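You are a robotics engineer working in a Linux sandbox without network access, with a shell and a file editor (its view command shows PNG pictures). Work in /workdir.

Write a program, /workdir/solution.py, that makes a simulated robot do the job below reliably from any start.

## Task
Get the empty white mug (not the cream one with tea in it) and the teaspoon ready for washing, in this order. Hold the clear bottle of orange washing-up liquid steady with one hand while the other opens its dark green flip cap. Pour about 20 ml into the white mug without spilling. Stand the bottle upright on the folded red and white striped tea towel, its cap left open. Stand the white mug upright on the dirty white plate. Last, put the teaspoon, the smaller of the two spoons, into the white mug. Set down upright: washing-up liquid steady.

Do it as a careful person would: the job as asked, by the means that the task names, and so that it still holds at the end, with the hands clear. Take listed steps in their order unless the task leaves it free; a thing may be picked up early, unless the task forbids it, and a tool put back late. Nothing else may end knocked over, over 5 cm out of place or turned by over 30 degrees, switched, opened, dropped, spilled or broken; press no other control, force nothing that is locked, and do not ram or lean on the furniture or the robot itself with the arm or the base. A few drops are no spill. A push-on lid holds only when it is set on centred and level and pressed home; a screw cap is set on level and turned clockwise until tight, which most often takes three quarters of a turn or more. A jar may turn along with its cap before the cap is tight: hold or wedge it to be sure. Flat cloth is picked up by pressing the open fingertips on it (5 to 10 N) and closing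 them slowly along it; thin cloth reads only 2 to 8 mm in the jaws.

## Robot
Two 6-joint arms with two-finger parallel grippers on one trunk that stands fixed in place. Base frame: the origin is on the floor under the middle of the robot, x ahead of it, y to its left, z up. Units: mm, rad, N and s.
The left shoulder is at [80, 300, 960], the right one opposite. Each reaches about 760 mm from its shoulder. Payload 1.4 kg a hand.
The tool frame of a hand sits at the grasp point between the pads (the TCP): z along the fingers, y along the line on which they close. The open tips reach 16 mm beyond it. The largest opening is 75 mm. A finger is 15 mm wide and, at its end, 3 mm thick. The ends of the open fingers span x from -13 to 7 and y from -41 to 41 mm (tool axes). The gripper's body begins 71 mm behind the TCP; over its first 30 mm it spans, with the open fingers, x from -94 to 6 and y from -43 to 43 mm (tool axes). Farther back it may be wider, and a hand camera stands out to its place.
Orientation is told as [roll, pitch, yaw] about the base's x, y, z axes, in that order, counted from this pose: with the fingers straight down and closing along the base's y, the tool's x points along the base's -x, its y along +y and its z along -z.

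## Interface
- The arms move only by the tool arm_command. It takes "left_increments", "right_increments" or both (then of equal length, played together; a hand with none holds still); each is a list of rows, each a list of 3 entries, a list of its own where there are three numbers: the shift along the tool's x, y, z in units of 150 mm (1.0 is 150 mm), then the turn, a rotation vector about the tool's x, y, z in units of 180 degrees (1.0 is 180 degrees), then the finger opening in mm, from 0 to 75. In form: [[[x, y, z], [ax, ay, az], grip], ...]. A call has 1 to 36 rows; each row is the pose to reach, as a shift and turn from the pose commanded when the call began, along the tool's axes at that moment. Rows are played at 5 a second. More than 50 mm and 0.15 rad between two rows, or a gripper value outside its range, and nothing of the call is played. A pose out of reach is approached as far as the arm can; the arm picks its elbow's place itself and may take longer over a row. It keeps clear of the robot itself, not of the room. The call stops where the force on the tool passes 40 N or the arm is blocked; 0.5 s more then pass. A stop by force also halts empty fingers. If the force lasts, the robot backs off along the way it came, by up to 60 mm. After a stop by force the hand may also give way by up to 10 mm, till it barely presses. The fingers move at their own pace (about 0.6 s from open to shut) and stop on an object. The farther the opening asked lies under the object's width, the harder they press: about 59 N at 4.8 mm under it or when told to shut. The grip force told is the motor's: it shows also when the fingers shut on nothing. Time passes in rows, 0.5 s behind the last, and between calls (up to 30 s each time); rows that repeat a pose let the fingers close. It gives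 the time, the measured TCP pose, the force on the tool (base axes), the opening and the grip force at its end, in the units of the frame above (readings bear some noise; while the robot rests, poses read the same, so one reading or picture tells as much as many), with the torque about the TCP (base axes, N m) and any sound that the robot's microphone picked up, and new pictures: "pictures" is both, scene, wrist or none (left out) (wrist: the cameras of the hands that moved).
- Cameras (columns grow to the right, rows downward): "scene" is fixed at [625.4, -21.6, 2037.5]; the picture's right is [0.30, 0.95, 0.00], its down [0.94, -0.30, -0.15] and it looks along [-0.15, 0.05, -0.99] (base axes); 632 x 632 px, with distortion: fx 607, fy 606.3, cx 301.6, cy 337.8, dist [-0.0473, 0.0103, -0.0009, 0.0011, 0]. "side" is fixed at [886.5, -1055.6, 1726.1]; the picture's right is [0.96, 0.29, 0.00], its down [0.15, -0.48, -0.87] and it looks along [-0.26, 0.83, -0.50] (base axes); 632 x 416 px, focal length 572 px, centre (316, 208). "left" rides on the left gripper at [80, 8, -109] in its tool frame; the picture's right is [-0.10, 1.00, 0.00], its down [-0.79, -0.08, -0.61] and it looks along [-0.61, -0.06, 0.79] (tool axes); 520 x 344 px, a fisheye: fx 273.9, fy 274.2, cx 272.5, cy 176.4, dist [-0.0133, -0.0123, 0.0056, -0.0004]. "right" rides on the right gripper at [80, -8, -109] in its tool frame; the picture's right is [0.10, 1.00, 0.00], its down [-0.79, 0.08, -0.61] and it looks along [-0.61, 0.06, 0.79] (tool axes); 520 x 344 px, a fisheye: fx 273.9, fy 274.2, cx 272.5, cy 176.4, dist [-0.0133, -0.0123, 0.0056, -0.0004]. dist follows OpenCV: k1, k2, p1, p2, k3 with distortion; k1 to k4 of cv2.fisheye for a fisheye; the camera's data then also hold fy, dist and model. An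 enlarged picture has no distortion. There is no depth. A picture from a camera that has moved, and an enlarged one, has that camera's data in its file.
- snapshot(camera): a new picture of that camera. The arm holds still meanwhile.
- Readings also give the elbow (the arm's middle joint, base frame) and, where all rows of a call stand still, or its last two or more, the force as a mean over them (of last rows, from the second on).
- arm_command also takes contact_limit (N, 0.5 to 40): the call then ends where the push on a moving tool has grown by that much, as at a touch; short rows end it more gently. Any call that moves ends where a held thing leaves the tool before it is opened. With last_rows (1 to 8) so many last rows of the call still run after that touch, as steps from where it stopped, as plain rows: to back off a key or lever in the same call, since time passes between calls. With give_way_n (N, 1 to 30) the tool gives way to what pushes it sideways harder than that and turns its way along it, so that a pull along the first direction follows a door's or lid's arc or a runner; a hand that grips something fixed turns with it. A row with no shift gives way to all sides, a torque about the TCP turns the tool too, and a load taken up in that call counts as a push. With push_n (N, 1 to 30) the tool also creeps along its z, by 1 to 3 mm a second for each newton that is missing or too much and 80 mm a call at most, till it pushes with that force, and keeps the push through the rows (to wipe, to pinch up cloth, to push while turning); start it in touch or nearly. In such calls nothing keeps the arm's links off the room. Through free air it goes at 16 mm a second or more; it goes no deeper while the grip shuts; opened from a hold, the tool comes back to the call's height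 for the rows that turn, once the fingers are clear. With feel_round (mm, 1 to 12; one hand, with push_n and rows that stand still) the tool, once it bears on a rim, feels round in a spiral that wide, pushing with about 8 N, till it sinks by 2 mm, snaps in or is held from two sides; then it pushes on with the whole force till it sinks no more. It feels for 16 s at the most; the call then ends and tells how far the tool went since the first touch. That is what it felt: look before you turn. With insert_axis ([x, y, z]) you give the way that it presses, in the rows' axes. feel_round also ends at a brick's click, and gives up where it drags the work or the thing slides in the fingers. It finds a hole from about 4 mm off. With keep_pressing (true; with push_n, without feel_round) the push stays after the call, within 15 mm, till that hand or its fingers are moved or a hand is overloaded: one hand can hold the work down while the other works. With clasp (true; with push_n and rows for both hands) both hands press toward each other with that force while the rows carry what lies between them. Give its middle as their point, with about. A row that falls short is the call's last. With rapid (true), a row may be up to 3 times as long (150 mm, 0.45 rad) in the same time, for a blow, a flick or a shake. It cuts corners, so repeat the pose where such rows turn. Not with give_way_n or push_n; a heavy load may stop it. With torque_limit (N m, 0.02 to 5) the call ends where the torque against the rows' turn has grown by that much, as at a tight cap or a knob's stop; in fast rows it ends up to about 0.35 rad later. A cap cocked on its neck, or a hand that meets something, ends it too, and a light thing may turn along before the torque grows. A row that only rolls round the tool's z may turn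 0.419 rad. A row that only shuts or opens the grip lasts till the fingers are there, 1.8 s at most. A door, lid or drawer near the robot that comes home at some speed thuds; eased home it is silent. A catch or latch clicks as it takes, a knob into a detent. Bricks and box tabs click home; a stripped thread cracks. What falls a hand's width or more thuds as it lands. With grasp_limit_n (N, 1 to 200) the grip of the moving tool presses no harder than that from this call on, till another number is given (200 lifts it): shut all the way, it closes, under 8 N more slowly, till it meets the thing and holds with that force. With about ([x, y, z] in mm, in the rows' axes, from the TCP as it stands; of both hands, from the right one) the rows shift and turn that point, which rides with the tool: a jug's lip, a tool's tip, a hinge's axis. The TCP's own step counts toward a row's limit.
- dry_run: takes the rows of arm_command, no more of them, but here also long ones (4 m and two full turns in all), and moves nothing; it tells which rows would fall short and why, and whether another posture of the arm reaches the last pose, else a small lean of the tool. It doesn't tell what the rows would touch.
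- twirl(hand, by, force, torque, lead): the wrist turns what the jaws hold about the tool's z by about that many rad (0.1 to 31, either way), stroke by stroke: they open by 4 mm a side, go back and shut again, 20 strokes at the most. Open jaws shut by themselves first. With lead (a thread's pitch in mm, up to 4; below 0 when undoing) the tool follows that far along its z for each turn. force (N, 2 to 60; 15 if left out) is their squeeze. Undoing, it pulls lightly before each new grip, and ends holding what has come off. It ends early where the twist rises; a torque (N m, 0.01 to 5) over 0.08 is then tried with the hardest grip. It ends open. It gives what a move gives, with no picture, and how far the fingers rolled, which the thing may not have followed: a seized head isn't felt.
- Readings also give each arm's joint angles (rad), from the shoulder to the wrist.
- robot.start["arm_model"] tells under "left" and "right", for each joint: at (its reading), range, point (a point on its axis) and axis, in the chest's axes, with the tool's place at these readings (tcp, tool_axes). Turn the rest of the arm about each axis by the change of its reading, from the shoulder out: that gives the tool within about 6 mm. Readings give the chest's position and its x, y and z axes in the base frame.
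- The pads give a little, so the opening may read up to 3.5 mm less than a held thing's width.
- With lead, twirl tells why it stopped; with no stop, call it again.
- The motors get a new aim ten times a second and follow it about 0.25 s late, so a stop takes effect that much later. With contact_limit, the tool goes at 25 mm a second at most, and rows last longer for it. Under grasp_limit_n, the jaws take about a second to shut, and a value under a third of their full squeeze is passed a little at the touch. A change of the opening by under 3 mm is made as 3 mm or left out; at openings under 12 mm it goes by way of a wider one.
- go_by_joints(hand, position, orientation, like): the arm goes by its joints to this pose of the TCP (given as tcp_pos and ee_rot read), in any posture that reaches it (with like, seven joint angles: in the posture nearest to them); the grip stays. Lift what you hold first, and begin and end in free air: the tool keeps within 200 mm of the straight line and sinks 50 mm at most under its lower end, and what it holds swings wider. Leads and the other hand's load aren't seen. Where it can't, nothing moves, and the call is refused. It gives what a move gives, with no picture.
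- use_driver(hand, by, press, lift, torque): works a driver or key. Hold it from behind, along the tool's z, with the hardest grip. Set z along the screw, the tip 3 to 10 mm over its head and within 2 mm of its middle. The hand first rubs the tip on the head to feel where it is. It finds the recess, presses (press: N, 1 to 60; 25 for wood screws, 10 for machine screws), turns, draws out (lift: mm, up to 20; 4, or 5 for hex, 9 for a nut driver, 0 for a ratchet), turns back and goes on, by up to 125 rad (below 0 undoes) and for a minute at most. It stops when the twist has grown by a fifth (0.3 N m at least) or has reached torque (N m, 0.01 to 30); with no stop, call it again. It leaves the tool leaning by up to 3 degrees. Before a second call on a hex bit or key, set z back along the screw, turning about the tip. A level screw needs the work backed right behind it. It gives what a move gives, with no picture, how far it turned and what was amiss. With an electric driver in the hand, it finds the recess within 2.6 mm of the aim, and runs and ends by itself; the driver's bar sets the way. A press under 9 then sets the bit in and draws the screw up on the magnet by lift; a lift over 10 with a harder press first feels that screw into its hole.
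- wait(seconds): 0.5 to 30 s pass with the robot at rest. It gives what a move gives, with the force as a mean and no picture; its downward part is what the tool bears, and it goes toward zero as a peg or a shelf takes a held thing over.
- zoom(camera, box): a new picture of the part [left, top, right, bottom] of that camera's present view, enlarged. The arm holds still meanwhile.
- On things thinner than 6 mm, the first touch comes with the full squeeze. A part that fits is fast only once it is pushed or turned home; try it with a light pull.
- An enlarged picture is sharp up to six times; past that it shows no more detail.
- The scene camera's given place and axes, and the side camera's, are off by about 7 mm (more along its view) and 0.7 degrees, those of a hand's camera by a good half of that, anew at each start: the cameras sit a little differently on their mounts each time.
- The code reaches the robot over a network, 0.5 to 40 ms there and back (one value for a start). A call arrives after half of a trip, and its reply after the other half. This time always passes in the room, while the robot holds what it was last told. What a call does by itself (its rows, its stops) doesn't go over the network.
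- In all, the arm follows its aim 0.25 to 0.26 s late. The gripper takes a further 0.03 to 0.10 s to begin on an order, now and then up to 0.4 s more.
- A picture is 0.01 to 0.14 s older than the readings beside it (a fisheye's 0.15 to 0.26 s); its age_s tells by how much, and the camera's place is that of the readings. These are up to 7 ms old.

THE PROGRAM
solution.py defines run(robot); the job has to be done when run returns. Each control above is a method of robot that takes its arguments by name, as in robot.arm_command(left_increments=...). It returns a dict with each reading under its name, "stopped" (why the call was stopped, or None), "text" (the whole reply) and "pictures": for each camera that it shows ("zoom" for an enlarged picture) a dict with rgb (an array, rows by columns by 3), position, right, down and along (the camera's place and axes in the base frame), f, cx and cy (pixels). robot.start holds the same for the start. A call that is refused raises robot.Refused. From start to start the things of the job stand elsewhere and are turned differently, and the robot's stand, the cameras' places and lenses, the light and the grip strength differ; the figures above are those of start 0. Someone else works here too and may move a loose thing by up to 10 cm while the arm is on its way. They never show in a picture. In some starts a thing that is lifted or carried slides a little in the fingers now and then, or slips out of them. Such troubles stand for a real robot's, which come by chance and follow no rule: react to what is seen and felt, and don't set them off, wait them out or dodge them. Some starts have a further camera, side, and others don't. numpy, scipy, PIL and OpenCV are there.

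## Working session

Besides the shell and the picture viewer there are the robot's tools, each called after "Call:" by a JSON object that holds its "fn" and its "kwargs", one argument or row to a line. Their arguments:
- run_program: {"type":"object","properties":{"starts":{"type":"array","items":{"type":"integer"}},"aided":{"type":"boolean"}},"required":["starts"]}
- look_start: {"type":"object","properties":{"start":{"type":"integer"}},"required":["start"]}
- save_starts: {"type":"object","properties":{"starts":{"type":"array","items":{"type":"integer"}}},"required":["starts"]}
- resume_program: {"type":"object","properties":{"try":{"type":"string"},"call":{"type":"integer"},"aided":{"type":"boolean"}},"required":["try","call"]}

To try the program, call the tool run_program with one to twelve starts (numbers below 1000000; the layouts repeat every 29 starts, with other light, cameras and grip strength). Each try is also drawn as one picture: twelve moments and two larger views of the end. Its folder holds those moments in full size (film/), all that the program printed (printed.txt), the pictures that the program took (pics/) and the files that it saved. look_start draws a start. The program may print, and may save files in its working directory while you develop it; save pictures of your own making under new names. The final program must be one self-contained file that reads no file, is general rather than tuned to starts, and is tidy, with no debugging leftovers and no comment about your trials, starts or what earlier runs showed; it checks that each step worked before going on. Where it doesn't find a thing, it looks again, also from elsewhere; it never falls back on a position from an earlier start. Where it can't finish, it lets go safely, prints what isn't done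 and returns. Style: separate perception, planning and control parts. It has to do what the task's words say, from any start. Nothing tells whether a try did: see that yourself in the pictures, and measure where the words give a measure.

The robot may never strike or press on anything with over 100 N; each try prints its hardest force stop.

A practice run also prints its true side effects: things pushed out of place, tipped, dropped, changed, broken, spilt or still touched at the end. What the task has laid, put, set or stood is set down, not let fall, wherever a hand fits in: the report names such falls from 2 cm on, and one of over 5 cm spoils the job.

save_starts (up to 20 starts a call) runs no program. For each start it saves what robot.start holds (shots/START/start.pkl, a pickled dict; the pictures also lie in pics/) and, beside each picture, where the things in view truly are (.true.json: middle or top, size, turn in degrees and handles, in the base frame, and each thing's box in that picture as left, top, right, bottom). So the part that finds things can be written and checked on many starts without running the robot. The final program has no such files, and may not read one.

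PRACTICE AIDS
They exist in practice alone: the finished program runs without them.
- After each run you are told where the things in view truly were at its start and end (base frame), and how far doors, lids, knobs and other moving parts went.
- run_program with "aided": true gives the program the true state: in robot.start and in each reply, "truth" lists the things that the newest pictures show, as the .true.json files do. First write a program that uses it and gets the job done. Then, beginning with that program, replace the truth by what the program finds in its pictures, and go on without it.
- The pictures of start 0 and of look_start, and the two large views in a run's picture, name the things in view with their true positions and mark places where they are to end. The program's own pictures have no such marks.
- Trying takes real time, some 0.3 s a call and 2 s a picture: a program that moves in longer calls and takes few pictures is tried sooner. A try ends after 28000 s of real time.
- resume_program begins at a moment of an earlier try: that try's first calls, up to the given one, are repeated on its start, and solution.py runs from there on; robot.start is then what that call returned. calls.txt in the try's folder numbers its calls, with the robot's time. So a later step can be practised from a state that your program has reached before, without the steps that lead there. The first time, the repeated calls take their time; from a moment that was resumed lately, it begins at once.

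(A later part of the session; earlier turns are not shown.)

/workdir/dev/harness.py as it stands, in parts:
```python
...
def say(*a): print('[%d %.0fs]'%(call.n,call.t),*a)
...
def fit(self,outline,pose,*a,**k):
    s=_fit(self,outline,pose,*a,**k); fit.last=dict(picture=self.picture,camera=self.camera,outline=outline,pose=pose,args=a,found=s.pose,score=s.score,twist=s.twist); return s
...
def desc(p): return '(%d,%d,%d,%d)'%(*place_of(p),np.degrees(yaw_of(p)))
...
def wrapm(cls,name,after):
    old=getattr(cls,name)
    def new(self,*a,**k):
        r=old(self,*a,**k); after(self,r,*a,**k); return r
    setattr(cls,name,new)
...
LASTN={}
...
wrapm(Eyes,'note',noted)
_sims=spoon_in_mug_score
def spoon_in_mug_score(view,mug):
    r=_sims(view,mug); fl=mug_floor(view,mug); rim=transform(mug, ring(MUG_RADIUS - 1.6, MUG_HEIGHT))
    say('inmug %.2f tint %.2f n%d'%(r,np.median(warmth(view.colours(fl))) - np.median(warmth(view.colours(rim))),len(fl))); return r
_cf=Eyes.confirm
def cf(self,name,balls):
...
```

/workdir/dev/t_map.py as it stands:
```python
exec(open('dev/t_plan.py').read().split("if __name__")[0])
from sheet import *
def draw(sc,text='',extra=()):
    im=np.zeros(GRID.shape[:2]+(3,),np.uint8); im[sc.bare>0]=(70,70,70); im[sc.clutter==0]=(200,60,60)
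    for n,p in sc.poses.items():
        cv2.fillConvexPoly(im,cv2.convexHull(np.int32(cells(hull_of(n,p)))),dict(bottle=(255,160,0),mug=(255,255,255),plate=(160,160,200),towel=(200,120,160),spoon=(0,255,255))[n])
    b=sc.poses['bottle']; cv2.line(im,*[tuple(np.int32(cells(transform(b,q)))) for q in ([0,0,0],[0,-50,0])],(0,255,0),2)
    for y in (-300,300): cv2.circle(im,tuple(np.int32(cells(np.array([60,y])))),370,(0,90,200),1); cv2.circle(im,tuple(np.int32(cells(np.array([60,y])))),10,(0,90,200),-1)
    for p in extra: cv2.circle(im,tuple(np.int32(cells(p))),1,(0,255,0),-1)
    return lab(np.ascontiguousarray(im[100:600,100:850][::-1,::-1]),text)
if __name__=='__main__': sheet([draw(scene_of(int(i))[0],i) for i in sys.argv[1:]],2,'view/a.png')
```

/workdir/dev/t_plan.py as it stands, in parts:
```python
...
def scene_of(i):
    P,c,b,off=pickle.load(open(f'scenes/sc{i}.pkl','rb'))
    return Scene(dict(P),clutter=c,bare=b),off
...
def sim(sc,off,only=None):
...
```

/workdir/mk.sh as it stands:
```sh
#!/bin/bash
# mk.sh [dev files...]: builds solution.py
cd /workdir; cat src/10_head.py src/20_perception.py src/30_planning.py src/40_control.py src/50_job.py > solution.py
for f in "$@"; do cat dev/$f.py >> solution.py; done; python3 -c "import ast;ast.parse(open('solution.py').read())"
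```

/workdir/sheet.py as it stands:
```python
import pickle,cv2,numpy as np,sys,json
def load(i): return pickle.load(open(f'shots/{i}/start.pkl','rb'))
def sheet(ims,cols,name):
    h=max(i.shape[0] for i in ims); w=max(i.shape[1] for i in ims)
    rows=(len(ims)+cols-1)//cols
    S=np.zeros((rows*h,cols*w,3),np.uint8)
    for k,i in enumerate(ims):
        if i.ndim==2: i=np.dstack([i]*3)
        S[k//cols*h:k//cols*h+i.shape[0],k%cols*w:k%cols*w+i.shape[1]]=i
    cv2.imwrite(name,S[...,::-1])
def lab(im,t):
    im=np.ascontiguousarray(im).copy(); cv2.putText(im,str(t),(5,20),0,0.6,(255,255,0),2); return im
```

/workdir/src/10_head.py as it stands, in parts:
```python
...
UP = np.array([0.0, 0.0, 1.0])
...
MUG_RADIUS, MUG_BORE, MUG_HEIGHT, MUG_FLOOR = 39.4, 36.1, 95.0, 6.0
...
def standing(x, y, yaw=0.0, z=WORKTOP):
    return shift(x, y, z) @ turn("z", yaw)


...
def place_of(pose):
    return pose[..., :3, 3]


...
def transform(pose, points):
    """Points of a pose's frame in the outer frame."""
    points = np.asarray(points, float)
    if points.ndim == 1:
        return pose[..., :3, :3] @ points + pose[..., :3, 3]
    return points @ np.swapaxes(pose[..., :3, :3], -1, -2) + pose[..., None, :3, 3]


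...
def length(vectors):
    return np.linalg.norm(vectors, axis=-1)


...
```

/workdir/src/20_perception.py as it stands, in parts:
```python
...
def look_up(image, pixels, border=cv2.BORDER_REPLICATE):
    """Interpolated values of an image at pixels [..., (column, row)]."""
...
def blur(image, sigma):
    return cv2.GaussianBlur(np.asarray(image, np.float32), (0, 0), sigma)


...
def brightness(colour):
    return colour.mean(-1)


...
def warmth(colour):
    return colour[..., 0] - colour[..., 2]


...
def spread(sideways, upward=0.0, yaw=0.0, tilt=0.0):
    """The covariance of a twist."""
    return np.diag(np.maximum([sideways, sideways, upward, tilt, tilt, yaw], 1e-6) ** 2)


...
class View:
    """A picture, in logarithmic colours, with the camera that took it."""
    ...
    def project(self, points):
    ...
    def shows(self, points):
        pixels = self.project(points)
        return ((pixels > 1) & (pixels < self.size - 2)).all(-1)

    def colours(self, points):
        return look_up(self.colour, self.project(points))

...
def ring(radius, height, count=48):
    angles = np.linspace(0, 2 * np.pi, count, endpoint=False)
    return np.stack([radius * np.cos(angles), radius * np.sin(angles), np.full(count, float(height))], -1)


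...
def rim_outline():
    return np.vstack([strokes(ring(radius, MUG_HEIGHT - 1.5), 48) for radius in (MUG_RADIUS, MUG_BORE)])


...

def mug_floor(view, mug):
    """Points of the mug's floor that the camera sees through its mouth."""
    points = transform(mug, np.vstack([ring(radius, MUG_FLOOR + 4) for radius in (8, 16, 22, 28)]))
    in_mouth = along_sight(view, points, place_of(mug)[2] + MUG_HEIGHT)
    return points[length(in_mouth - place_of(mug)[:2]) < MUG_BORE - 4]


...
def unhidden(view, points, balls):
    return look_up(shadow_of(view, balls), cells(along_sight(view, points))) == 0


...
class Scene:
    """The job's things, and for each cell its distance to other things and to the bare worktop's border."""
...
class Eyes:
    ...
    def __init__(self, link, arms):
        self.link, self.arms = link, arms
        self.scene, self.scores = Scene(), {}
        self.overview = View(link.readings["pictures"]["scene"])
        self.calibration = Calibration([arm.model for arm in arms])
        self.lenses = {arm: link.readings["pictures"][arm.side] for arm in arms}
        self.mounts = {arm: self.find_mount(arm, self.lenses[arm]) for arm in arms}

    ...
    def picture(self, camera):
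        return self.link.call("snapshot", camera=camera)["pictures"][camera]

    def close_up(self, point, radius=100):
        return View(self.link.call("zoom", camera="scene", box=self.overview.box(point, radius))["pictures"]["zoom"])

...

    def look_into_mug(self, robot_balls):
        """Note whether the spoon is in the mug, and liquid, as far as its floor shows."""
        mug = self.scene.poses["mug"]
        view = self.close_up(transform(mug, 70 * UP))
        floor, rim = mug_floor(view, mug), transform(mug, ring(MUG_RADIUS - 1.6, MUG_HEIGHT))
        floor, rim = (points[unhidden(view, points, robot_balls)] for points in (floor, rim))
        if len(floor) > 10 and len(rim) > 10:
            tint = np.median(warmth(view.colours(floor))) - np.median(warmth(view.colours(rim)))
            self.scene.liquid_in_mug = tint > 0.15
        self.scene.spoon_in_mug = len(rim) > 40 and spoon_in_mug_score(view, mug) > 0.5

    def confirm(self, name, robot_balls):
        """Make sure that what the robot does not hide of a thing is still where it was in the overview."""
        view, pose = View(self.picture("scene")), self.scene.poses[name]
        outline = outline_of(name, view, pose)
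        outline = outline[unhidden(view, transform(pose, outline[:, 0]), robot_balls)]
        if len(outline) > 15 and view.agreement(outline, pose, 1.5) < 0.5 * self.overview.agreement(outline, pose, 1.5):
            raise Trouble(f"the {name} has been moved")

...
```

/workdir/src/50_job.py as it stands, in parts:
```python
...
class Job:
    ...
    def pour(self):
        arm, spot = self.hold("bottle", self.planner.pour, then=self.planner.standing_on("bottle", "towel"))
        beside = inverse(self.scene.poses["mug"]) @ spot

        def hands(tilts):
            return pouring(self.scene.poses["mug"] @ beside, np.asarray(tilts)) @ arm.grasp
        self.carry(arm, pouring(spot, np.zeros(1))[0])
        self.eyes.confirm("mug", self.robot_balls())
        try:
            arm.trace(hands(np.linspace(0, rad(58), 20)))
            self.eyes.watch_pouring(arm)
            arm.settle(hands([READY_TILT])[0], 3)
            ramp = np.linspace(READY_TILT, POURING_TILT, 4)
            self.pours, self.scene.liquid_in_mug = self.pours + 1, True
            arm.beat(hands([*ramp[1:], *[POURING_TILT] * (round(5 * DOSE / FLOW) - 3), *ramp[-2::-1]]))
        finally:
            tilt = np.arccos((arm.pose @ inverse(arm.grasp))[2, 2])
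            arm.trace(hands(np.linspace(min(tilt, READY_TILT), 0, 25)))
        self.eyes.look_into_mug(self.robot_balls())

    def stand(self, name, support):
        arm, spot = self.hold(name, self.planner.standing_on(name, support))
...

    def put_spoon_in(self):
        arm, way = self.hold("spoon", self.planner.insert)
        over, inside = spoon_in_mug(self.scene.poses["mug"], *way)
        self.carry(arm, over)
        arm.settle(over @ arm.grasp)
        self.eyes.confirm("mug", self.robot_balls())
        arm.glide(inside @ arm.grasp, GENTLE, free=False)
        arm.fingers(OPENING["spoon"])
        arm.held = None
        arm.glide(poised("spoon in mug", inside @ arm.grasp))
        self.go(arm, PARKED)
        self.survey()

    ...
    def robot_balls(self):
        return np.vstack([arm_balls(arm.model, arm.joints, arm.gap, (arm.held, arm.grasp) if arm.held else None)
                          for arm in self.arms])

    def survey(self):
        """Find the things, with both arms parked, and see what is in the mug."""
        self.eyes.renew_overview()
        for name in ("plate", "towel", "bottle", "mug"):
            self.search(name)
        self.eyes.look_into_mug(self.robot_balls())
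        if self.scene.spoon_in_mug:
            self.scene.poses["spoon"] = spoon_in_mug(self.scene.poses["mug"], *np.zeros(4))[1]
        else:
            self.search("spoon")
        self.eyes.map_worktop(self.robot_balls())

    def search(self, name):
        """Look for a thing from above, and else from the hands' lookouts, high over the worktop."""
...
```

View /workdir/view/a.png

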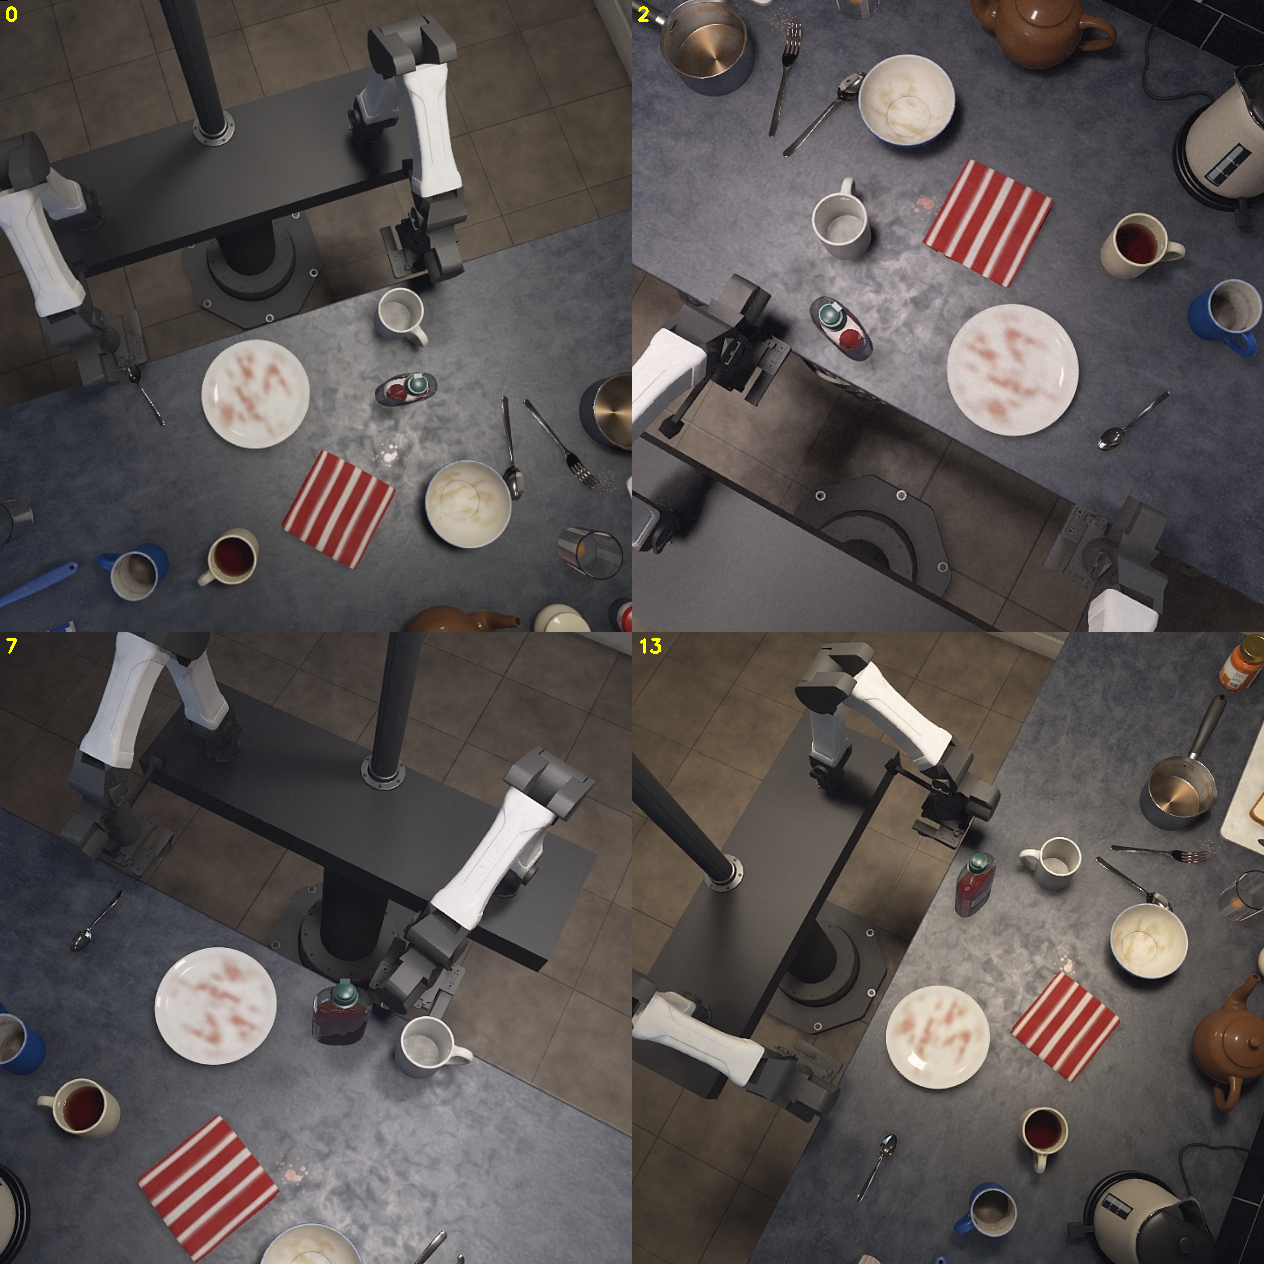

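View /workdir/view/b.png

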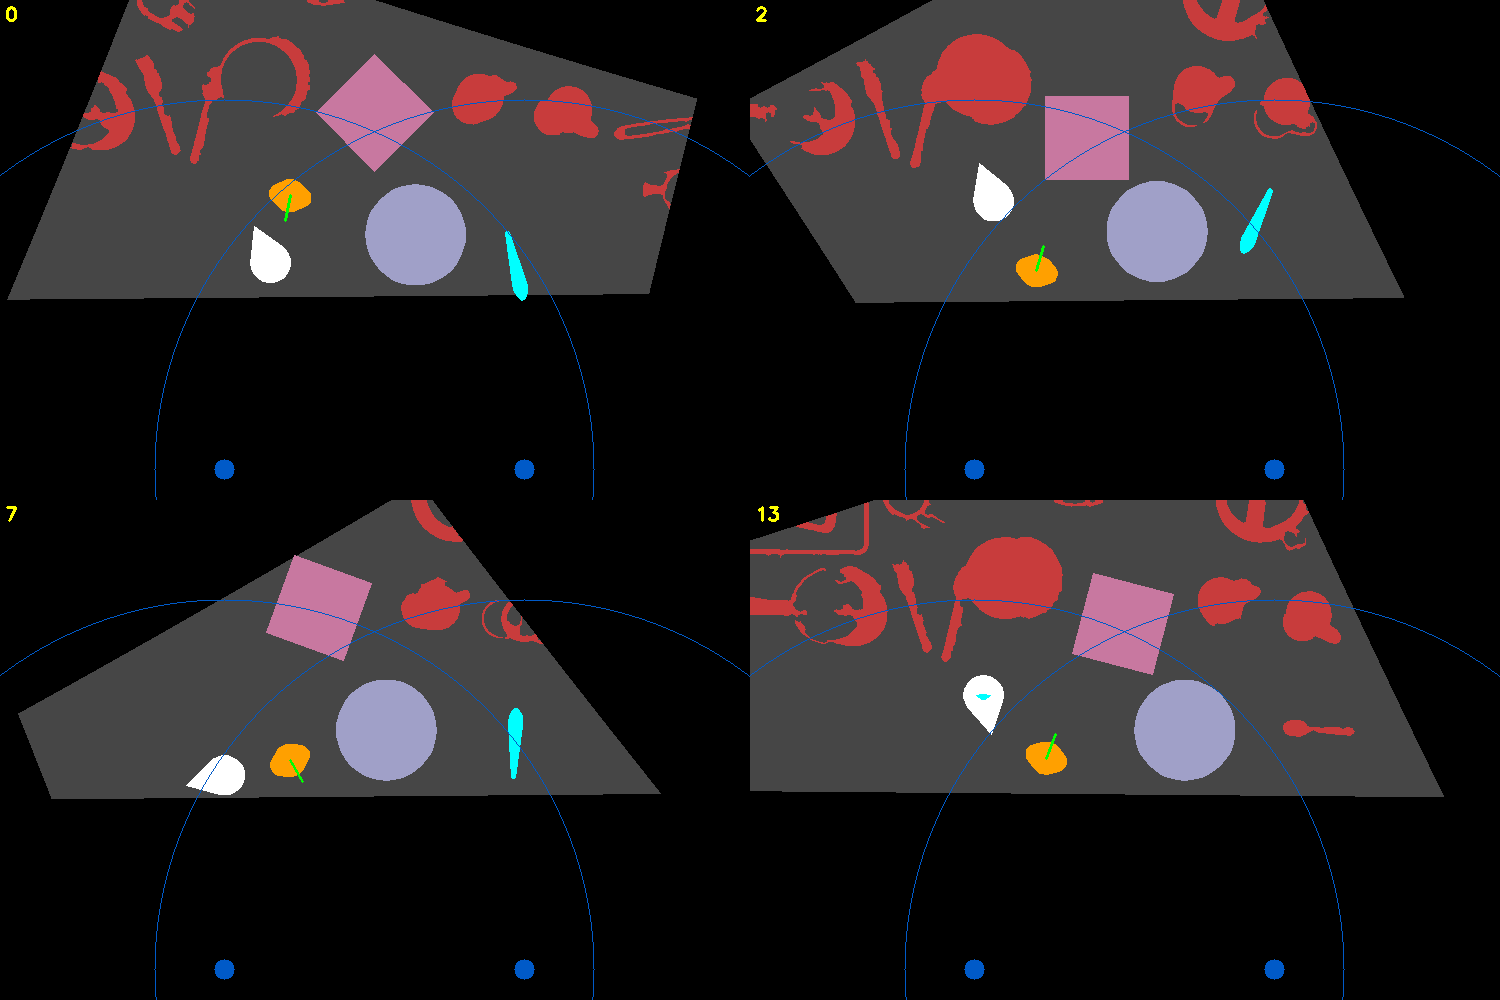

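```bash
cd /workdir && export PYTHONPATH=$PYTHONPATH:. && python3 - <<'E'
import re
p='src/20_perception.py'; s=open(p).read()
a=s.index('def spoon_in_mug_score'); b=s.index('def mug_floor')
s=s[:a]+'''def mouth_of(view, mug):
    """The brightness at points all over the mug's mouth."""
    points = np.vstack([ring(radius, MUG_HEIGHT, 3 * radius) for radius in range(2, 40, 2)])
    return look_up(blur(brightness(view.colour), 3), view.project(place_of(mug) + points))


'''+s[b:]
a=s.index('    def look_into_mug'); b=s.index('    def confirm')
s=s[:a]+'''    def look_for_liquid(self, robot_balls):
        """Note whether there is liquid in the mug, if enough of its floor shows."""
        mug = self.scene.poses["mug"]
        view = self.close_up(transform(mug, 70 * UP))
        floor, rim = mug_floor(view, mug), transform(mug, ring(MUG_RADIUS - 1.6, MUG_HEIGHT))
        floor, rim = (points[unhidden(view, points, robot_balls)] for points in (floor, rim))
        if len(floor) > 10 and len(rim) > 10:
            tint = np.median(warmth(view.colours(floor))) - np.median(warmth(view.colours(rim)))
            self.scene.liquid_in_mug = tint > 0.15

    def mug_mouth(self):
        mug = self.scene.poses["mug"]
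        return mouth_of(self.close_up(transform(mug, 70 * UP)), mug)

    def remember_mug(self):
        self.without_spoon = place_of(self.scene.poses["mug"]), self.mug_mouth()

    def look_for_spoon_in_mug(self):
        """Note whether something has come into the mug's mouth since it was remembered."""
        if self.without_spoon and length(self.without_spoon[0] - place_of(self.scene.poses["mug"])) < 25:
            change = self.mug_mouth() - self.without_spoon[1]
            self.scene.spoon_in_mug = np.mean(abs(change - np.median(change)) > 0.25) > 0.025

'''+s[b:]
s=s.replace("        self.scene, self.scores = Scene(), {}\n","        self.scene, self.scores, self.without_spoon = Scene(), {}, None\n")
open(p,'w').write(s)
p='src/50_job.py'; s=open(p).read()
s=s.replace('''        self.eyes.look_into_mug(self.robot_balls())

    def stand(''','''        self.eyes.look_for_liquid(self.robot_balls())

    def stand(''')
s=s.replace('''        self.eyes.look_into_mug(self.robot_balls())
        if self.scene.spoon_in_mug:''','''        self.eyes.look_for_spoon_in_mug()
        if self.scene.spoon_in_mug:''')
s=s.replace('''        else:
            self.search("spoon")
''','''        else:
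            self.eyes.look_for_liquid(self.robot_balls())
            self.search("spoon")
''')
s=s.replace('''    def put_spoon_in(self):
''','''    def put_spoon_in(self):
        self.eyes.remember_mug()
''')
open(p,'w').write(s)
p='dev/harness.py'; s=open(p).read()
a=s.index('_sims=spoon'); b=s.index('_cf=Eyes')
s=s[:a]+'''_mf=mug_floor
def mug_floor(view,mug):
    fl=_mf(view,mug); rim=transform(mug, ring(MUG_RADIUS - 1.6, MUG_HEIGHT)); t=np.median(warmth(view.colours(fl))) - np.median(warmth(view.colours(rim)))
    if abs(t-LASTN.get('tint',9))>.08: say('tint %.2f n%d'%(t,len(fl)))
    LASTN['tint']=t; return fl
def mm(e,r):
    if e.without_spoon: c=r-e.without_spoon[1]; say('mouth change %.3f'%np.mean(abs(c-np.median(c))>.25))
wrapm(Eyes,'mug_mouth',mm)
'''+s[b:]
open(p,'w').write(s)
E
cat > /tmp/t.py <<'E'
exec(open('dev/t_plan.py').read().split("if __name__")[0])
import json
from sheet import *
def pic(f):
    d=json.load(open('runs/'+f+'.json')); d['rgb']=cv2.imread('runs/'+f+'.png')[...,::-1]; 
    for k in ('position','right','down','along'): d[k]=np.array(d[k])
    return d
print({k:v for k,v in pic('028_start14/pics/141_zoom').items() if k!='rgb'})
def m(f):
    v=View(pic(f)); e=place_of(v.camera); a=v.camera[:3,:3]@[(v.size[0]/2-v.picture['cx'])/v.picture['f'],(v.size[1]/2-v.picture['cy'])/v.picture['f'],1]; g=e+a*(976-e[2])/a[2]
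    s=v.fit(rim_outline(),standing(*g[:2],0,906),spread(12)); print(f,s.score,place_of(s.pose)); return mouth_of(v,s.pose)
for a,b in (('028_start14/pics/141_zoom','028_start14/pics/174_zoom'),('028_start5/pics/056_zoom','028_start5/pics/101_zoom'),('028_start14/pics/023_zoom','028_start14/pics/038_zoom'),('028_start14/pics/023_zoom','028_start14/pics/141_zoom')):
    c=m(a)-m(b); print([np.mean(abs(c-np.median(c))>t).round(3) for t in (.15,.25,.35)])
E
python3 /tmp/t.py; cp /tmp/sc13.pkl scenes/sc13.pkl;  python3 dev/t_plan.py 13
```

```text
{'position': array([ 365.2, -169.1, 2029.3]), 'right': array([ 0.88, -0.47,  0.  ]), 'down': array([-0.45, -0.86, -0.25]), 'along': array([ 0.12,  0.22, -0.97]), 'f': 3334.4, 'cx': -224.0, 'cy': -407.9, 'age_s': 0.092}
028_start14/pics/141_zoom 0.848734271191006 [ 529.54 -210.42  906.  ]
028_start14/pics/174_zoom 0.8038745116244929 [ 529.5  -210.41  906.  ]
[np.float64(0.187), np.float64(0.139), np.float64(0.118)]
028_start5/pics/056_zoom 0.8841503257429242 [ 492.85 -167.19  906.  ]
028_start5/pics/101_zoom 0.8180718063828545 [ 492.74 -167.27  906.  ]
[np.float64(0.202), np.float64(0.159), np.float64(0.132)]
028_start14/pics/023_zoom 0.9275599828818283 [501.66 302.86 906.  ]
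028_start14/pics/038_zoom 0.9261908115018188 [501.65 302.81 906.  ]
[np.float64(0.0), np.float64(0.0), np.float64(0.0)]
028_start14/pics/023_zoom 0.9275599828818283 [501.66 302.86 906.  ]
028_start14/pics/141_zoom 0.848734271191006 [ 529.54 -210.42  906.  ]
[np.float64(0.512), np.float64(0.345), np.float64(0.232)]
13  R:b y70 p0 r0 at(484,142,10) L:b y10 p0 r0 [2.3] at(460,28,-80) [1.5] [2.4] ON-5| L:m y-38 p29 r0 [2.7] ON-0| R:s y-14 p79 r78 x-33 s10 IN lean10 h12 y24 p7 r-3 [2.3] 11s
```

```bash
cd /workdir && export PYTHONPATH=$PYTHONPATH:. && cat dev/t_scene.py dev/looks.py; cat > /tmp/t.py <<'E'
exec(open('dev/t_map.py').read().split("if __name__=='__main__': sheet")[0])
old,off=scene_of(13)
P,c,b,off2=pickle.load(open('runs/029_start13/scene.pkl','rb'))
new=Scene(dict(P),clutter=c,bare=b); new.poses['spoon']=old.poses['spoon']
print(off,off2); 
for n in P: print(n,desc(old.poses[n]),desc(new.poses[n]))
sheet([draw(old,'old'),draw(new,'new')],2,'view/a.png')
print(sim(new,off2))
for n in (7,18):
    P,c,b,off2=pickle.load(open(f'scenes/sc{n}.pkl','rb')); print(n,desc(P['spoon']))
E
python3 /tmp/t.py
```

```text
import time,sys
exec(open('src/10_head.py').read()); exec(open('src/20_perception.py').read())
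from dev.looks import look
from sheet import *
np.set_printoptions(precision=2,suppress=True,linewidth=200)
def e(p,t,yaw=None):
    s='(%4.0f %4.0f'%tuple(place_of(p)[:2]-t[:2])
    if yaw: s+=' %4.0f'%np.degrees(wrap((yaw_of(p)-t[2])*yaw)/yaw)
    return s+')'
def draw(v,o,p):
    im=v.picture['rgb'].copy()
    for a,b in zip(v.project(transform(p,o[:,0])),v.project(transform(p,o[:,1]))): cv2.circle(im,tuple(np.int32((a+b)/2+.5)),1,(0,255,0),-1)
    return im
ims={'b':[],'m':[],'s':[]}
for i in range(20):
    d=look(i); T=d['T']; v=View(d['scene']); t0=time.time()
    p,ps=find_plate(v); t,ts=find_towel(v); c,cs=spot_cap(v); m,ms=spot_mug(v,p); S=spot_spoons(v)[:3]
    zb=View(d['washing-up liquid bottle']); b,bs=measure_bottle(zb,c,0); ims['b'].append(draw(zb,bottle_outline(zb,b,0),b))
    zm=View(d['mug']); m2,m2s=measure_mug(zm,m); ims['m'].append(draw(zm,rim_outline(),m2))
    k=int(np.argmin([length(place_of(s)[:2]-T['spoon'][:2]) for s,_ in S]))
    zs=View(d['teaspoon']); s,ss=measure_spoon(zs,S[k][0]); ims['s'].append(draw(zs,strokes(spoon_corners(),130),s))
    print(f"{i:2d} pl{e(p,T['plate'])}{ps:.2f} to{e(t,T['towel'],4)}{ts:.2f} bo{e(b,T['bottle'],1)}{cs:.2f} {bs:.2f} mug{e(m2,T['mug'],1)}{ms:.2f} {m2s:.2f} sp{k}{e(s,T['spoon'],1)}",np.array([x[1] for x in S]),f"{ss:.2f} {time.time()-t0:.1f}s")
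sheet(ims['b'][:6]+ims['m'][:3]+ims['s'][3:6],3,'view/a.png')
import pickle,glob,numpy as np
def look(i):
    d=pickle.load(open(glob.glob(f'/workdir/runs/02[34]_start{i}/look.pkl')[0],'rb'))
    T={}
    for t in d['truth']:
        k={'washing-up liquid bottle':'bottle','folded tea towel':'towel','side plate':'plate','teaspoon':'spoon','flip lid':'lid'}.get(t['name'],t['name'])
        if k in T: continue
        c=np.array(t['centre'],float); yaw=np.radians(t.get('yaw',0))
        if k=='mug': c[:2]-=19*np.array([np.cos(yaw),np.sin(yaw)])
        T[k]=np.array([c[0],c[1],yaw])
    d['T']=T
    return d
[9.51 0.04 0.  ] [9.5  0.04 0.  ]
plate (539,-119,0) (539,-119,0)
towel (752,4,75) (752,4,75)
bottle (483,157,70) (483,157,69)
mug (608,282,-167) (608,282,-168)
spoon (540,-389,86) (540,-389,86)
R:b y69 p0 r0 at(484,142,10) L:b y10 p0 r0 [2.3] at(460,28,-80) [1.5] [2.4] ON-6| L:m y-37 p30 r0 [2.7] ON-0| FAIL no hand can take the spoon where it is
7 (512,-279,-2)
18 (117,-643,-54)
```

```bash
cd /workdir && ./mk.sh harness
```

```text
(no output)
```

Call:
{"fn": "run_program", "kwargs": {
  "starts": [13,7,2,3],
  "aided": true
}}

```text
start 13: the program ran to its end; ended at 439 s after 316 calls; force stops 0; side effects: none; picture: runs/030_start13/film.png
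truly, at the start (base frame, mm): washing-up liquid bottle middle [472.0, 160.0, 1007.0], turned 71.0 degrees; flip lid middle [473.0, 160.0, 1118.0], turned to -0.0 degrees (shut 0.0, open 150.0); mug middle [577.0, 282.0, 947.0], turned -168.0 degrees; folded tea towel middle [745.0, 8.0, 908.0], turned 165.0 degrees; side plate middle [530.0, -120.0, 910.0], turned -90.0 degrees; teaspoon middle [533.0, -391.0, 907.0], turned 87.0 degrees; cutlery drawer middle [609.0, 150.0, 754.0], slid to 0.0 (shut 0.0, open 400.0); food cupboard door middle [424.0, -351.0, 503.0], turned to 0.0 degrees (shut 0.0, open 100.0); tumbler middle [600.0, -570.0, 946.0], turned -90.0 degrees; utensil drawer middle [608.0, 150.0, 600.0], slid to 0.0 (shut 0.0, open 400.0)
truly, at the end (base frame, mm): washing-up liquid bottle middle [744.0, 1.0, 1023.0], turned 157.0 degrees; flip lid middle [733.0, -24.0, 1135.0], turned to 148.7 degrees (shut 0.0, open 150.0); mug middle [514.0, -118.0, 954.0], turned -166.0 degrees; folded tea towel middle [749.0, 6.0, 908.0], turned 165.0 degrees; side plate middle [530.0, -120.0, 910.0], turned -90.0 degrees; teaspoon middle [577.0, -358.0, 907.0], turned 138.0 degrees; mug middle [740.0, -370.0, 947.0], turned -125.0 degrees; tumbler middle [600.0, -570.0, 946.0], turned -90.0 degrees; mug middle [780.0, -210.0, 947.0], turned -70.0 degrees; dish brush middle [730.0, -600.0, 920.0], turned -82.0 degrees; kettle switch middle [903.0, -325.0, 938.0], turned to 0.0 degrees (shut 0.0, open 14.0); dish cloth middle [885.0, -585.0, 903.0], its own corners [[804.0, -514.0, 901.0], [803.0, -520.0, 903.0], [808.0, -519.0, 904.0], [811.0, -516.0, 906.0]], 27% lying open; kettle middle [1000.0, -301.0, 1014.0], turned -90.0 degrees; kettle base middle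 [1000.0, -270.0, 911.0], turned -90.0 degrees
truly, parts that move: flip lid turns from 0 (shut) to 150 (open) degrees: -0 at the start, -0 to 148.7 on the way, 148.7 at the end; cutlery drawer slides from 0 (shut) to 400 (open) mm: 0 at the start, 0 to 0 on the way, 0 at the end; food cupboard door turns from 0 (shut) to 100 (open) degrees: 0 at the start, 0 to 0 on the way, 0 at the end; utensil drawer slides from 0 (shut) to 400 (open) mm: 0 at the start, 0 to 0 on the way, 0 at the end; kettle lid turns from 0 (shut) to 82 (open) degrees: -0 at the start, -0 to -0 on the way, -0 at the end; kettle switch turns from 0 (shut) to 14 (open) degrees: 0 at the start, 0 to 0 on the way, 0 at the end
 reach along its way
Looking again, as the left hand cannot reach along its way.
[107 160s] set bottle (502,70,900,-172) miss [ 1.2  1.2 -1.1]
[113 166s] note bottle (509,81,899,-175) 0.48 lid 145 [ 498   82 1007] y-173.0 t0
[137 198s] gripped left bottle  y6 p0 gap 45.5 miss [-0.5  0.2  1.1]
[140 202s] lifted bottle w 3.1 z 936.0 gap 45.5
[142 205s] confirm mug 69 0.77/0.77
[144 208s] watch 0.43 [ 0.8 -1.1 -2.1] [3.7 0.3 0.8]
[149 219s] tint 1.42 n54
[151 223s] confirm towel 49 0.38/0.47
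[158 230s] set bottle (752,4,916,156) miss [ 6.6 -5.5  1.6]
[162 238s] note towel (760,2,900,75) 0.84  
[163 238s] note bottle (753,-1,916,154) 0.49 lid 145 [ 744    1 1023] y157.0 t0
[179 255s] gripped left mug  y-37 p29 gap 8.6 miss [-1.6 -0.5  1.1]
[180 257s] lifted mug w 2.6 z 935.0 gap 8.5
[182 262s] confirm plate 60 0.82/0.84
[188 269s] set mug (539,-119,906,-167) miss [ 2.5 -1.3  5.3]
[194 276s] note mug (541,-114,905,-167) 0.88  [578 284 980] y-166.0 t1
[195 276s] tint 0.41 n177
[212 298s] TROUBLE the fingers missed the spoon
Looking again, as the fingers missed the spoon.
[219 305s] mouth change 0.000
[231 328s] mouth change 0.006
[245 345s] gripped right spoon  y-7 p78 gap 1.4 miss [ 0.8  2.5 -5.4]
[246 346s] lifted spoon w 0.0 z 932.0 gap 1.4
[247 348s] TROUBLE the right arm stopped: stopped in row 6 (right hand): the held thing left the tool; the commanded pose is now the measured one
Looking again, as the right arm stopped: stopped in row 6 (right hand): the held thing left the tool; the commanded pose is now the measured one.
[254 354s] mouth change 0.007
[257 354s] note spoon (573,-365,899,119) 0.69  [ 566 -366  907] y122.0 t18
[266 376s] mouth change 0.000
[279 392s] TROUBLE the fingers missed the spoon
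Looking again, as the fingers missed the spoon.
[286 398s] mouth change 0.006
[297 416s] mouth change 0.000
[312 434s] TROUBLE the fingers missed the spoon
Looking again, as the fingers missed the spoon.
[313 436s] TROUBLE the right hand cannot reach along its way
Looking again, as the right hand cannot reach along its way.
[314 437s] TROUBLE the right hand cannot reach along its way
Looking again, as the right hand cannot reach along its way.
[315 438s] TROUBLE the right hand cannot reach along its way
Looking again, as the right hand cannot reach along its way.
[316 439s] TROUBLE the right hand cannot reach along its way
The hands could not be cleared, as the right hand cannot reach along its way.
Not done: put the teaspoon into the mug
[316 439s] cpu 64

start 7: the program ran to its end; ended at 217 s after 140 calls; force stops 0; side effects: washing up liquid is still touched; picture: runs/030_start7/film.png
truly, at the start (base frame, mm): washing-up liquid bottle middle [470.0, 174.0, 1007.0], turned -61.0 degrees; flip lid middle [469.0, 173.0, 1118.0], turned to -0.0 degrees (shut 0.0, open 150.0); mug middle [437.0, 323.0, 947.0], turned 106.0 degrees; folded tea towel middle [780.0, 116.0, 908.0], turned 69.0 degrees; side plate middle [530.0, -20.0, 910.0], turned -90.0 degrees; teaspoon middle [497.0, -281.0, 907.0], turned -3.0 degrees; cutlery drawer middle [609.0, 250.0, 754.0], slid to 0.0 (shut 0.0, open 400.0); tumbler middle [600.0, -470.0, 946.0], turned -90.0 degrees; food cupboard door middle [424.0, -251.0, 503.0], turned to 0.0 degrees (shut 0.0, open 100.0); utensil drawer middle [608.0, 250.0, 600.0], slid to 0.0 (shut 0.0, open 400.0); mug middle [740.0, -270.0, 947.0], turned -125.0 degrees
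truly, at the end (base frame, mm): washing-up liquid bottle middle [474.0, 184.0, 1011.0], turned -142.0 degrees; flip lid middle [486.0, 206.0, 1124.0], turned to 15.2 degrees (shut 0.0, open 150.0); mug middle [437.0, 323.0, 947.0], turned 106.0 degrees; folded tea towel middle [780.0, 116.0, 908.0], turned 69.0 degrees; side plate middle [530.0, -20.0, 910.0], turned -90.0 degrees; teaspoon middle [497.0, -281.0, 907.0], turned -3.0 degrees; cutlery drawer middle [609.0, 250.0, 754.0], slid to 0.0 (shut 0.0, open 400.0); cereal bowl middle [815.0, 315.0, 934.0], turned -90.0 degrees; spoon middle [755.0, 435.0, 909.0], turned -16.0 degrees
truly, parts that move: flip lid turns from 0 (shut) to 150 (open) degrees: -0 at the start, -0 to 15.4 on the way, 15.2 at the end; cutlery drawer slides from 0 (shut) to 400 (open) mm: 0 at the start, 0 to 0 on the way, 0 at the end; food cupboard door turns from 0 (shut) to 100 (open) degrees: 0 at the start, 0 to 0 on the way, 0 at the end; utensil drawer slides from 0 (shut) to 400 (open) mm: 0 at the start, 0 to 0 on the way, 0 at the end; kettle switch turns from 0 (shut) to 14 (open) degrees: 0 at the start, 0 to 0 on the way, 0 at the end
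 203 1007] y-127.0 t0
[109 151s] gripped right bottle  y53 p0 gap 45.5 miss [ 1.2  0.6 -0.9]
[114 161s] lifted bottle w 0.9 z 979.0 gap 33.0
[117 168s] TROUBLE the right arm stopped: stopped in row 7 (right hand): the arm was blocked; the commanded pose is now the measured one
Looking again, as the right arm stopped: stopped in row 7 (right hand): the arm was blocked; the commanded pose is now the measured one.
[120 175s] TROUBLE the right arm stopped: stopped in row 7 (right hand): the arm was blocked; the commanded pose is now the measured one
Looking again, as the right arm stopped: stopped in row 7 (right hand): the arm was blocked; the commanded pose is now the measured one.
[123 181s] TROUBLE the right arm stopped: stopped in row 7 (right hand): the arm was blocked; the commanded pose is now the measured one
Looking again, as the right arm stopped: stopped in row 7 (right hand): the arm was blocked; the commanded pose is now the measured one.
[126 188s] TROUBLE the right arm stopped: stopped in row 7 (right hand): the arm was blocked; the commanded pose is now the measured one
Looking again, as the right arm stopped: stopped in row 7 (right hand): the arm was blocked; the commanded pose is now the measured one.
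[129 194s] TROUBLE the right arm stopped: stopped in row 7 (right hand): the arm was blocked; the commanded pose is now the measured one
Looking again, as the right arm stopped: stopped in row 7 (right hand): the arm was blocked; the commanded pose is now the measured one.
[132 201s] TROUBLE the right arm stopped: stopped in row 7 (right hand): the arm was blocked; the commanded pose is now the measured one
Looking again, as the right arm stopped: stopped in row 7 (right hand): the arm was blocked; the commanded pose is now the measured one.
[136 209s] TROUBLE the right arm stopped: stopped in row 7 (right hand): the arm was blocked; the commanded pose is now the measured one
Looking again, as the right arm stopped: stopped in row 7 (right hand): the arm was blocked; the commanded pose is now the measured one.
[140 217s] TROUBLE the right arm stopped: stopped in row 7 (right hand): the arm was blocked; the commanded pose is now the measured one
The hands could not be cleared, as the right arm stopped: stopped in row 7 (right hand): the arm was blocked; the commanded pose is now the measured one.
Not done: open the cap; pour into the mug; stand the bottle on the towel; stand the mug on the plate; put the teaspoon into the mug
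[140 217s] cpu 22

start 2: the program ran to its end; ended at 299 s after 222 calls; force stops 0; side effects: none; picture: runs/030_start2/film.png
truly, at the start (base frame, mm): washing-up liquid bottle middle [455.0, 171.0, 1007.0], turned 75.0 degrees; flip lid middle [456.0, 171.0, 1118.0], turned to -0.0 degrees (shut 0.0, open 150.0); mug middle [612.0, 261.0, 947.0], turned 20.0 degrees; folded tea towel middle [720.0, 70.0, 908.0], turned -90.0 degrees; side plate middle [530.0, -70.0, 910.0], turned -90.0 degrees; teaspoon middle [550.0, -269.0, 907.0], turned 155.0 degrees; cutlery drawer middle [609.0, 200.0, 754.0], slid to 0.0 (shut 0.0, open 400.0); tumbler middle [600.0, -520.0, 946.0], turned -90.0 degrees; food cupboard door middle [424.0, -301.0, 503.0], turned to 0.0 degrees (shut 0.0, open 100.0); utensil drawer middle [608.0, 200.0, 600.0], slid to 0.0 (shut 0.0, open 400.0); mug middle [740.0, -320.0, 947.0], turned -125.0 degrees
truly, at the end (base frame, mm): washing-up liquid bottle middle [706.0, 59.0, 1023.0], turned 35.0 degrees; flip lid middle [690.0, 82.0, 1136.0], turned to 146.5 degrees (shut 0.0, open 150.0); mug middle [550.0, -69.0, 954.0], turned 17.0 degrees; folded tea towel middle [722.0, 71.0, 908.0], turned -90.0 degrees; side plate middle [530.0, -70.0, 910.0], turned -90.0 degrees; teaspoon middle [541.0, -61.0, 975.0], turned -118.0 degrees; tumbler middle [600.0, -520.0, 946.0], turned -90.0 degrees
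truly, parts that move: flip lid turns from 0 (shut) to 150 (open) degrees: -0 at the start, -0 to 146.5 on the way, 146.5 at the end; cutlery drawer slides from 0 (shut) to 400 (open) mm: 0 at the start, 0 to 0 on the way, 0 at the end; food cupboard door turns from 0 (shut) to 100 (open) degrees: 0 at the start, 0 to 0 on the way, 0 at the end; utensil drawer slides from 0 (shut) to 400 (open) mm: 0 at the start, 0 to 0 on the way, 0 at the end; kettle lid turns from 0 (shut) to 82 (open) degrees: -0 at the start, -0 to -0 on the way, -0 at the end; kettle switch turns from 0 (shut) to 14 (open) degrees: 0 at the start, 0 to 0 on the way, 0 at the end
[5 9s] note plate (536,-64,899,0) 0.80  
[5 9s] note towel (724,76,900,0) 0.94  
[6 9s] note bottle (458,176,899,75) 0.71 lid 0 [ 455  171 1007] y75.0 t0
[7 9s] note mug (597,262,899,21) 0.75  [612 261 947] y20.0 t0
[8 9s] tint 0.04 n102
[9 9s] note spoon (557,-263,900,156) 0.63  [ 550 -269  907] y155.0 t0
[30 45s] gripped right bottle  y73 p0 gap 45.5 miss [2.1 0.1 0.2]
[33 49s] lifted bottle w 2.6 z 933.0 gap 45.5
[40 58s] set bottle (472,244,900,98) miss [ 0.  -0.6 -1.7]
[54 72s] shut 28.9
[61 91s] note bottle (471,248,900,99) 0.45 lid 145 [ 467  242 1007] y100.0 t1
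[63 95s] lifted bottle w 3.2 z 928.0 gap 45.5
[65 97s] confirm mug 96 0.77/0.77
[67 101s] watch 0.49 [ 1.3 -0.5 -0.5] [2.4 1.1 0.3]
[72 112s] tint 1.47 n101
[74 117s] confirm towel 33 0.58/0.58
[81 124s] set bottle (710,68,916,32) miss [1.2 0.5 1.7]
[86 132s] note bottle (712,66,916,35) 0.52 lid 145 [ 706   59 1023] y35.0 t0
[101 149s] gripped left mug  y-48 p40 gap 7.8 miss [0.1 0.1 1.1]
[104 153s] lifted mug w 2.4 z 933.0 gap 7.8
[106 157s] confirm plate 40 0.83/0.85
[114 165s] set mug (536,-64,906,20) miss [ 0.5 -1.3  7.8]
[120 172s] note mug (539,-68,905,17) 0.73  [550 -69 954] y17.0 t0
[121 172s] tint 0.42 n164
[140 196s] gripped right spoon  y-23 p62 gap 5.2 miss [-2.6  0.4  3.7]
[141 198s] lifted spoon w 0.0 z 931.0 gap 5.2
[148 207s] set spoon (472,-242,900,126) miss [ 3.3 -0.1  0.9]
[155 213s] mouth change 0.000
[157 213s] note spoon (472,-242,900,126) 0.68  [ 465 -247  907] y126.0 t0
[173 235s] gripped right spoon  y23 p78 gap 1.3 miss [-0.7  2.8 -0.3]
[174 236s] lifted spoon w 0.0 z 932.0 gap 1.3
[175 239s] TROUBLE the right arm stopped: stopped in row 6 (right hand): the held thing left the tool; the commanded pose is now the measured one
Looking again, as the right arm stopped: stopped in row 6 (right hand): the held thing left the tool; the commanded pose is now the measured one.
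[182 244s] mouth change 0.000
[185 244s] note spoon (517,-228,900,159) 0.72  [ 510 -232  907] y160.0 t18
[194 263s] mouth change 0.000
[209 280s] gripped right spoon  y-19 p69 gap 1.3 miss [-8.   0.8 -0.5]
[210 282s] lifted spoon w 0.0 z 930.0 gap 1.3
[214 287s] confirm mug 23 0.77/0.77
[222 296s] mouth change 0.129
[222 296s] cpu 36

start 3: the program ran to its end; ended at 320 s after 234 calls; force stops 0; side effects: none; picture: runs/030_start3/film.png
truly, at the start (base frame, mm): washing-up liquid bottle middle [468.0, 137.0, 1007.0], turned 148.0 degrees; flip lid middle [469.0, 138.0, 1118.0], turned to -0.0 degrees (shut 0.0, open 150.0); mug middle [460.0, 298.0, 947.0], turned -115.0 degrees; folded tea towel middle [785.0, 105.0, 908.0], turned -155.0 degrees; side plate middle [561.0, -38.0, 910.0], turned -2.0 degrees; teaspoon middle [537.0, -188.0, 907.0], turned -11.0 degrees; cutlery drawer middle [609.0, 250.0, 754.0], slid to 0.0 (shut 0.0, open 400.0); tumbler middle [600.0, -470.0, 946.0], turned -90.0 degrees; food cupboard door middle [424.0, -251.0, 503.0], turned to 0.0 degrees (shut 0.0, open 100.0); utensil drawer middle [608.0, 250.0, 600.0], slid to 0.0 (shut 0.0, open 400.0); mug middle [740.0, -270.0, 947.0], turned -125.0 degrees
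truly, at the end (base frame, mm): washing-up liquid bottle middle [773.0, 109.0, 1023.0], turned 167.0 degrees; flip lid middle [767.0, 81.0, 1135.0], turned to 150.0 degrees (shut 0.0, open 150.0); mug middle [562.0, -62.0, 954.0], turned -113.0 degrees; folded tea towel middle [787.0, 104.0, 908.0], turned -155.0 degrees; side plate middle [561.0, -38.0, 910.0], turned -2.0 degrees; teaspoon middle [592.0, -46.0, 978.0], turned -175.0 degrees; tumbler middle [600.0, -470.0, 946.0], turned -90.0 degrees
truly, parts that move: flip lid turns from 0 (shut) to 150 (open) degrees: -0 at the start, -0 to 150 on the way, 150 at the end; cutlery drawer slides from 0 (shut) to 400 (open) mm: 0 at the start, 0 to 0 on the way, 0 at the end; food cupboard door turns from 0 (shut) to 100 (open) degrees: 0 at the start, 0 to 0 on the way, 0 at the end; utensil drawer slides from 0 (shut) to 400 (open) mm: 0 at the start, 0 to 0 on the way, 0 at the end; kettle switch turns from 0 (shut) to 14 (open) degrees: 0 at the start, 0 to 0 on the way, 0 at the end; kettle lid turns from 0 (shut) to 82 (open) degrees: -0 at the start, -0 to -0 on the way, -0 at the end
[5 9s] note plate (571,-34,900,0) 0.76  
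[5 9s] note towel (798,110,900,25) 0.96  
[6 9s] note bottle (477,142,900,149) 0.69 lid 0 [ 468  137 1007] y148.0 t0
[7 9s] note mug (478,325,900,-116) 0.58  [460 298 947] y-115.0 t0
[8 9s] tint 0.06 n104
[9 9s] note spoon (549,-188,900,-12) 0.69  [ 537 -188  907] y-11.0 t0
[30 44s] gripped left bottle  y-30 p0 gap 45.3 miss [-0.9 -0.5 -0.2]
[33 48s] lifted bottle w 3.0 z 933.0 gap 45.3
[39 55s] set bottle (472,100,900,125) miss [1.9 1.8 0.1]
[58 76s] TROUBLE the fingers missed the lid
Looking again, as the fingers missed the lid.
[66 89s] note bottle (472,96,899,121) 0.63 lid 0 [ 464   91 1007] y124.0 t0
[91 120s] gripped left bottle  y-58 p0 gap 45.6 miss [1.1 0.1 0.3]
[110 140s] shut 28.5
[117 158s] note bottle (472,95,899,124) 0.61 lid 145 [ 464   91 1007] y124.0 t0
[120 163s] lifted bottle w 3.3 z 932.0 gap 45.6
[122 166s] confirm mug 96 0.75/0.75
[124 169s] watch 0.40 [-6.3  2.4  2.5] [ 0.1  1.5 -0.1]
[129 180s] tint 0.50 n103
[131 186s] confirm towel 53 0.35/0.41
[138 193s] set bottle (777,115,916,164) miss [ 3.6 -0.6  1.5]
[143 201s] note bottle (788,113,916,166) 0.55 lid 145 [ 773  109 1023] y167.0 t0
[156 217s] gripped left mug  y-47 p29 gap 7.5 miss [-2.1  0.8 -0. ]
[157 218s] lifted mug w 2.6 z 936.0 gap 7.2
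[159 223s] confirm plate 57 0.77/0.80
[165 230s] set mug (571,-34,906,-116) miss [ 2.3 -1.5  4.8]
[171 236s] note mug (581,-43,906,-113) 0.69  [463 301 979] y-114.0 t2
[191 259s] gripped right spoon  y-10 p70 gap 6.3 miss [-0.3  0.1  5.4]
[192 261s] lifted spoon w 0.0 z 932.0 gap 6.3
[200 272s] set spoon (460,-314,900,-64) miss [ 2.  -0.1 -3.8]
[207 278s] mouth change 0.000
[209 278s] note spoon (462,-313,899,-63) 0.59  [ 452 -313  907] y-64.0 t0
[223 300s] gripped right spoon  y105 p88 gap 7.8 miss [1.5 1.7 3.5]
[224 302s] lifted spoon w 0.0 z 930.0 gap 7.8
[226 307s] confirm mug 19 0.80/0.79
[234 317s] mouth change 0.100
[234 317s] cpu 39
```

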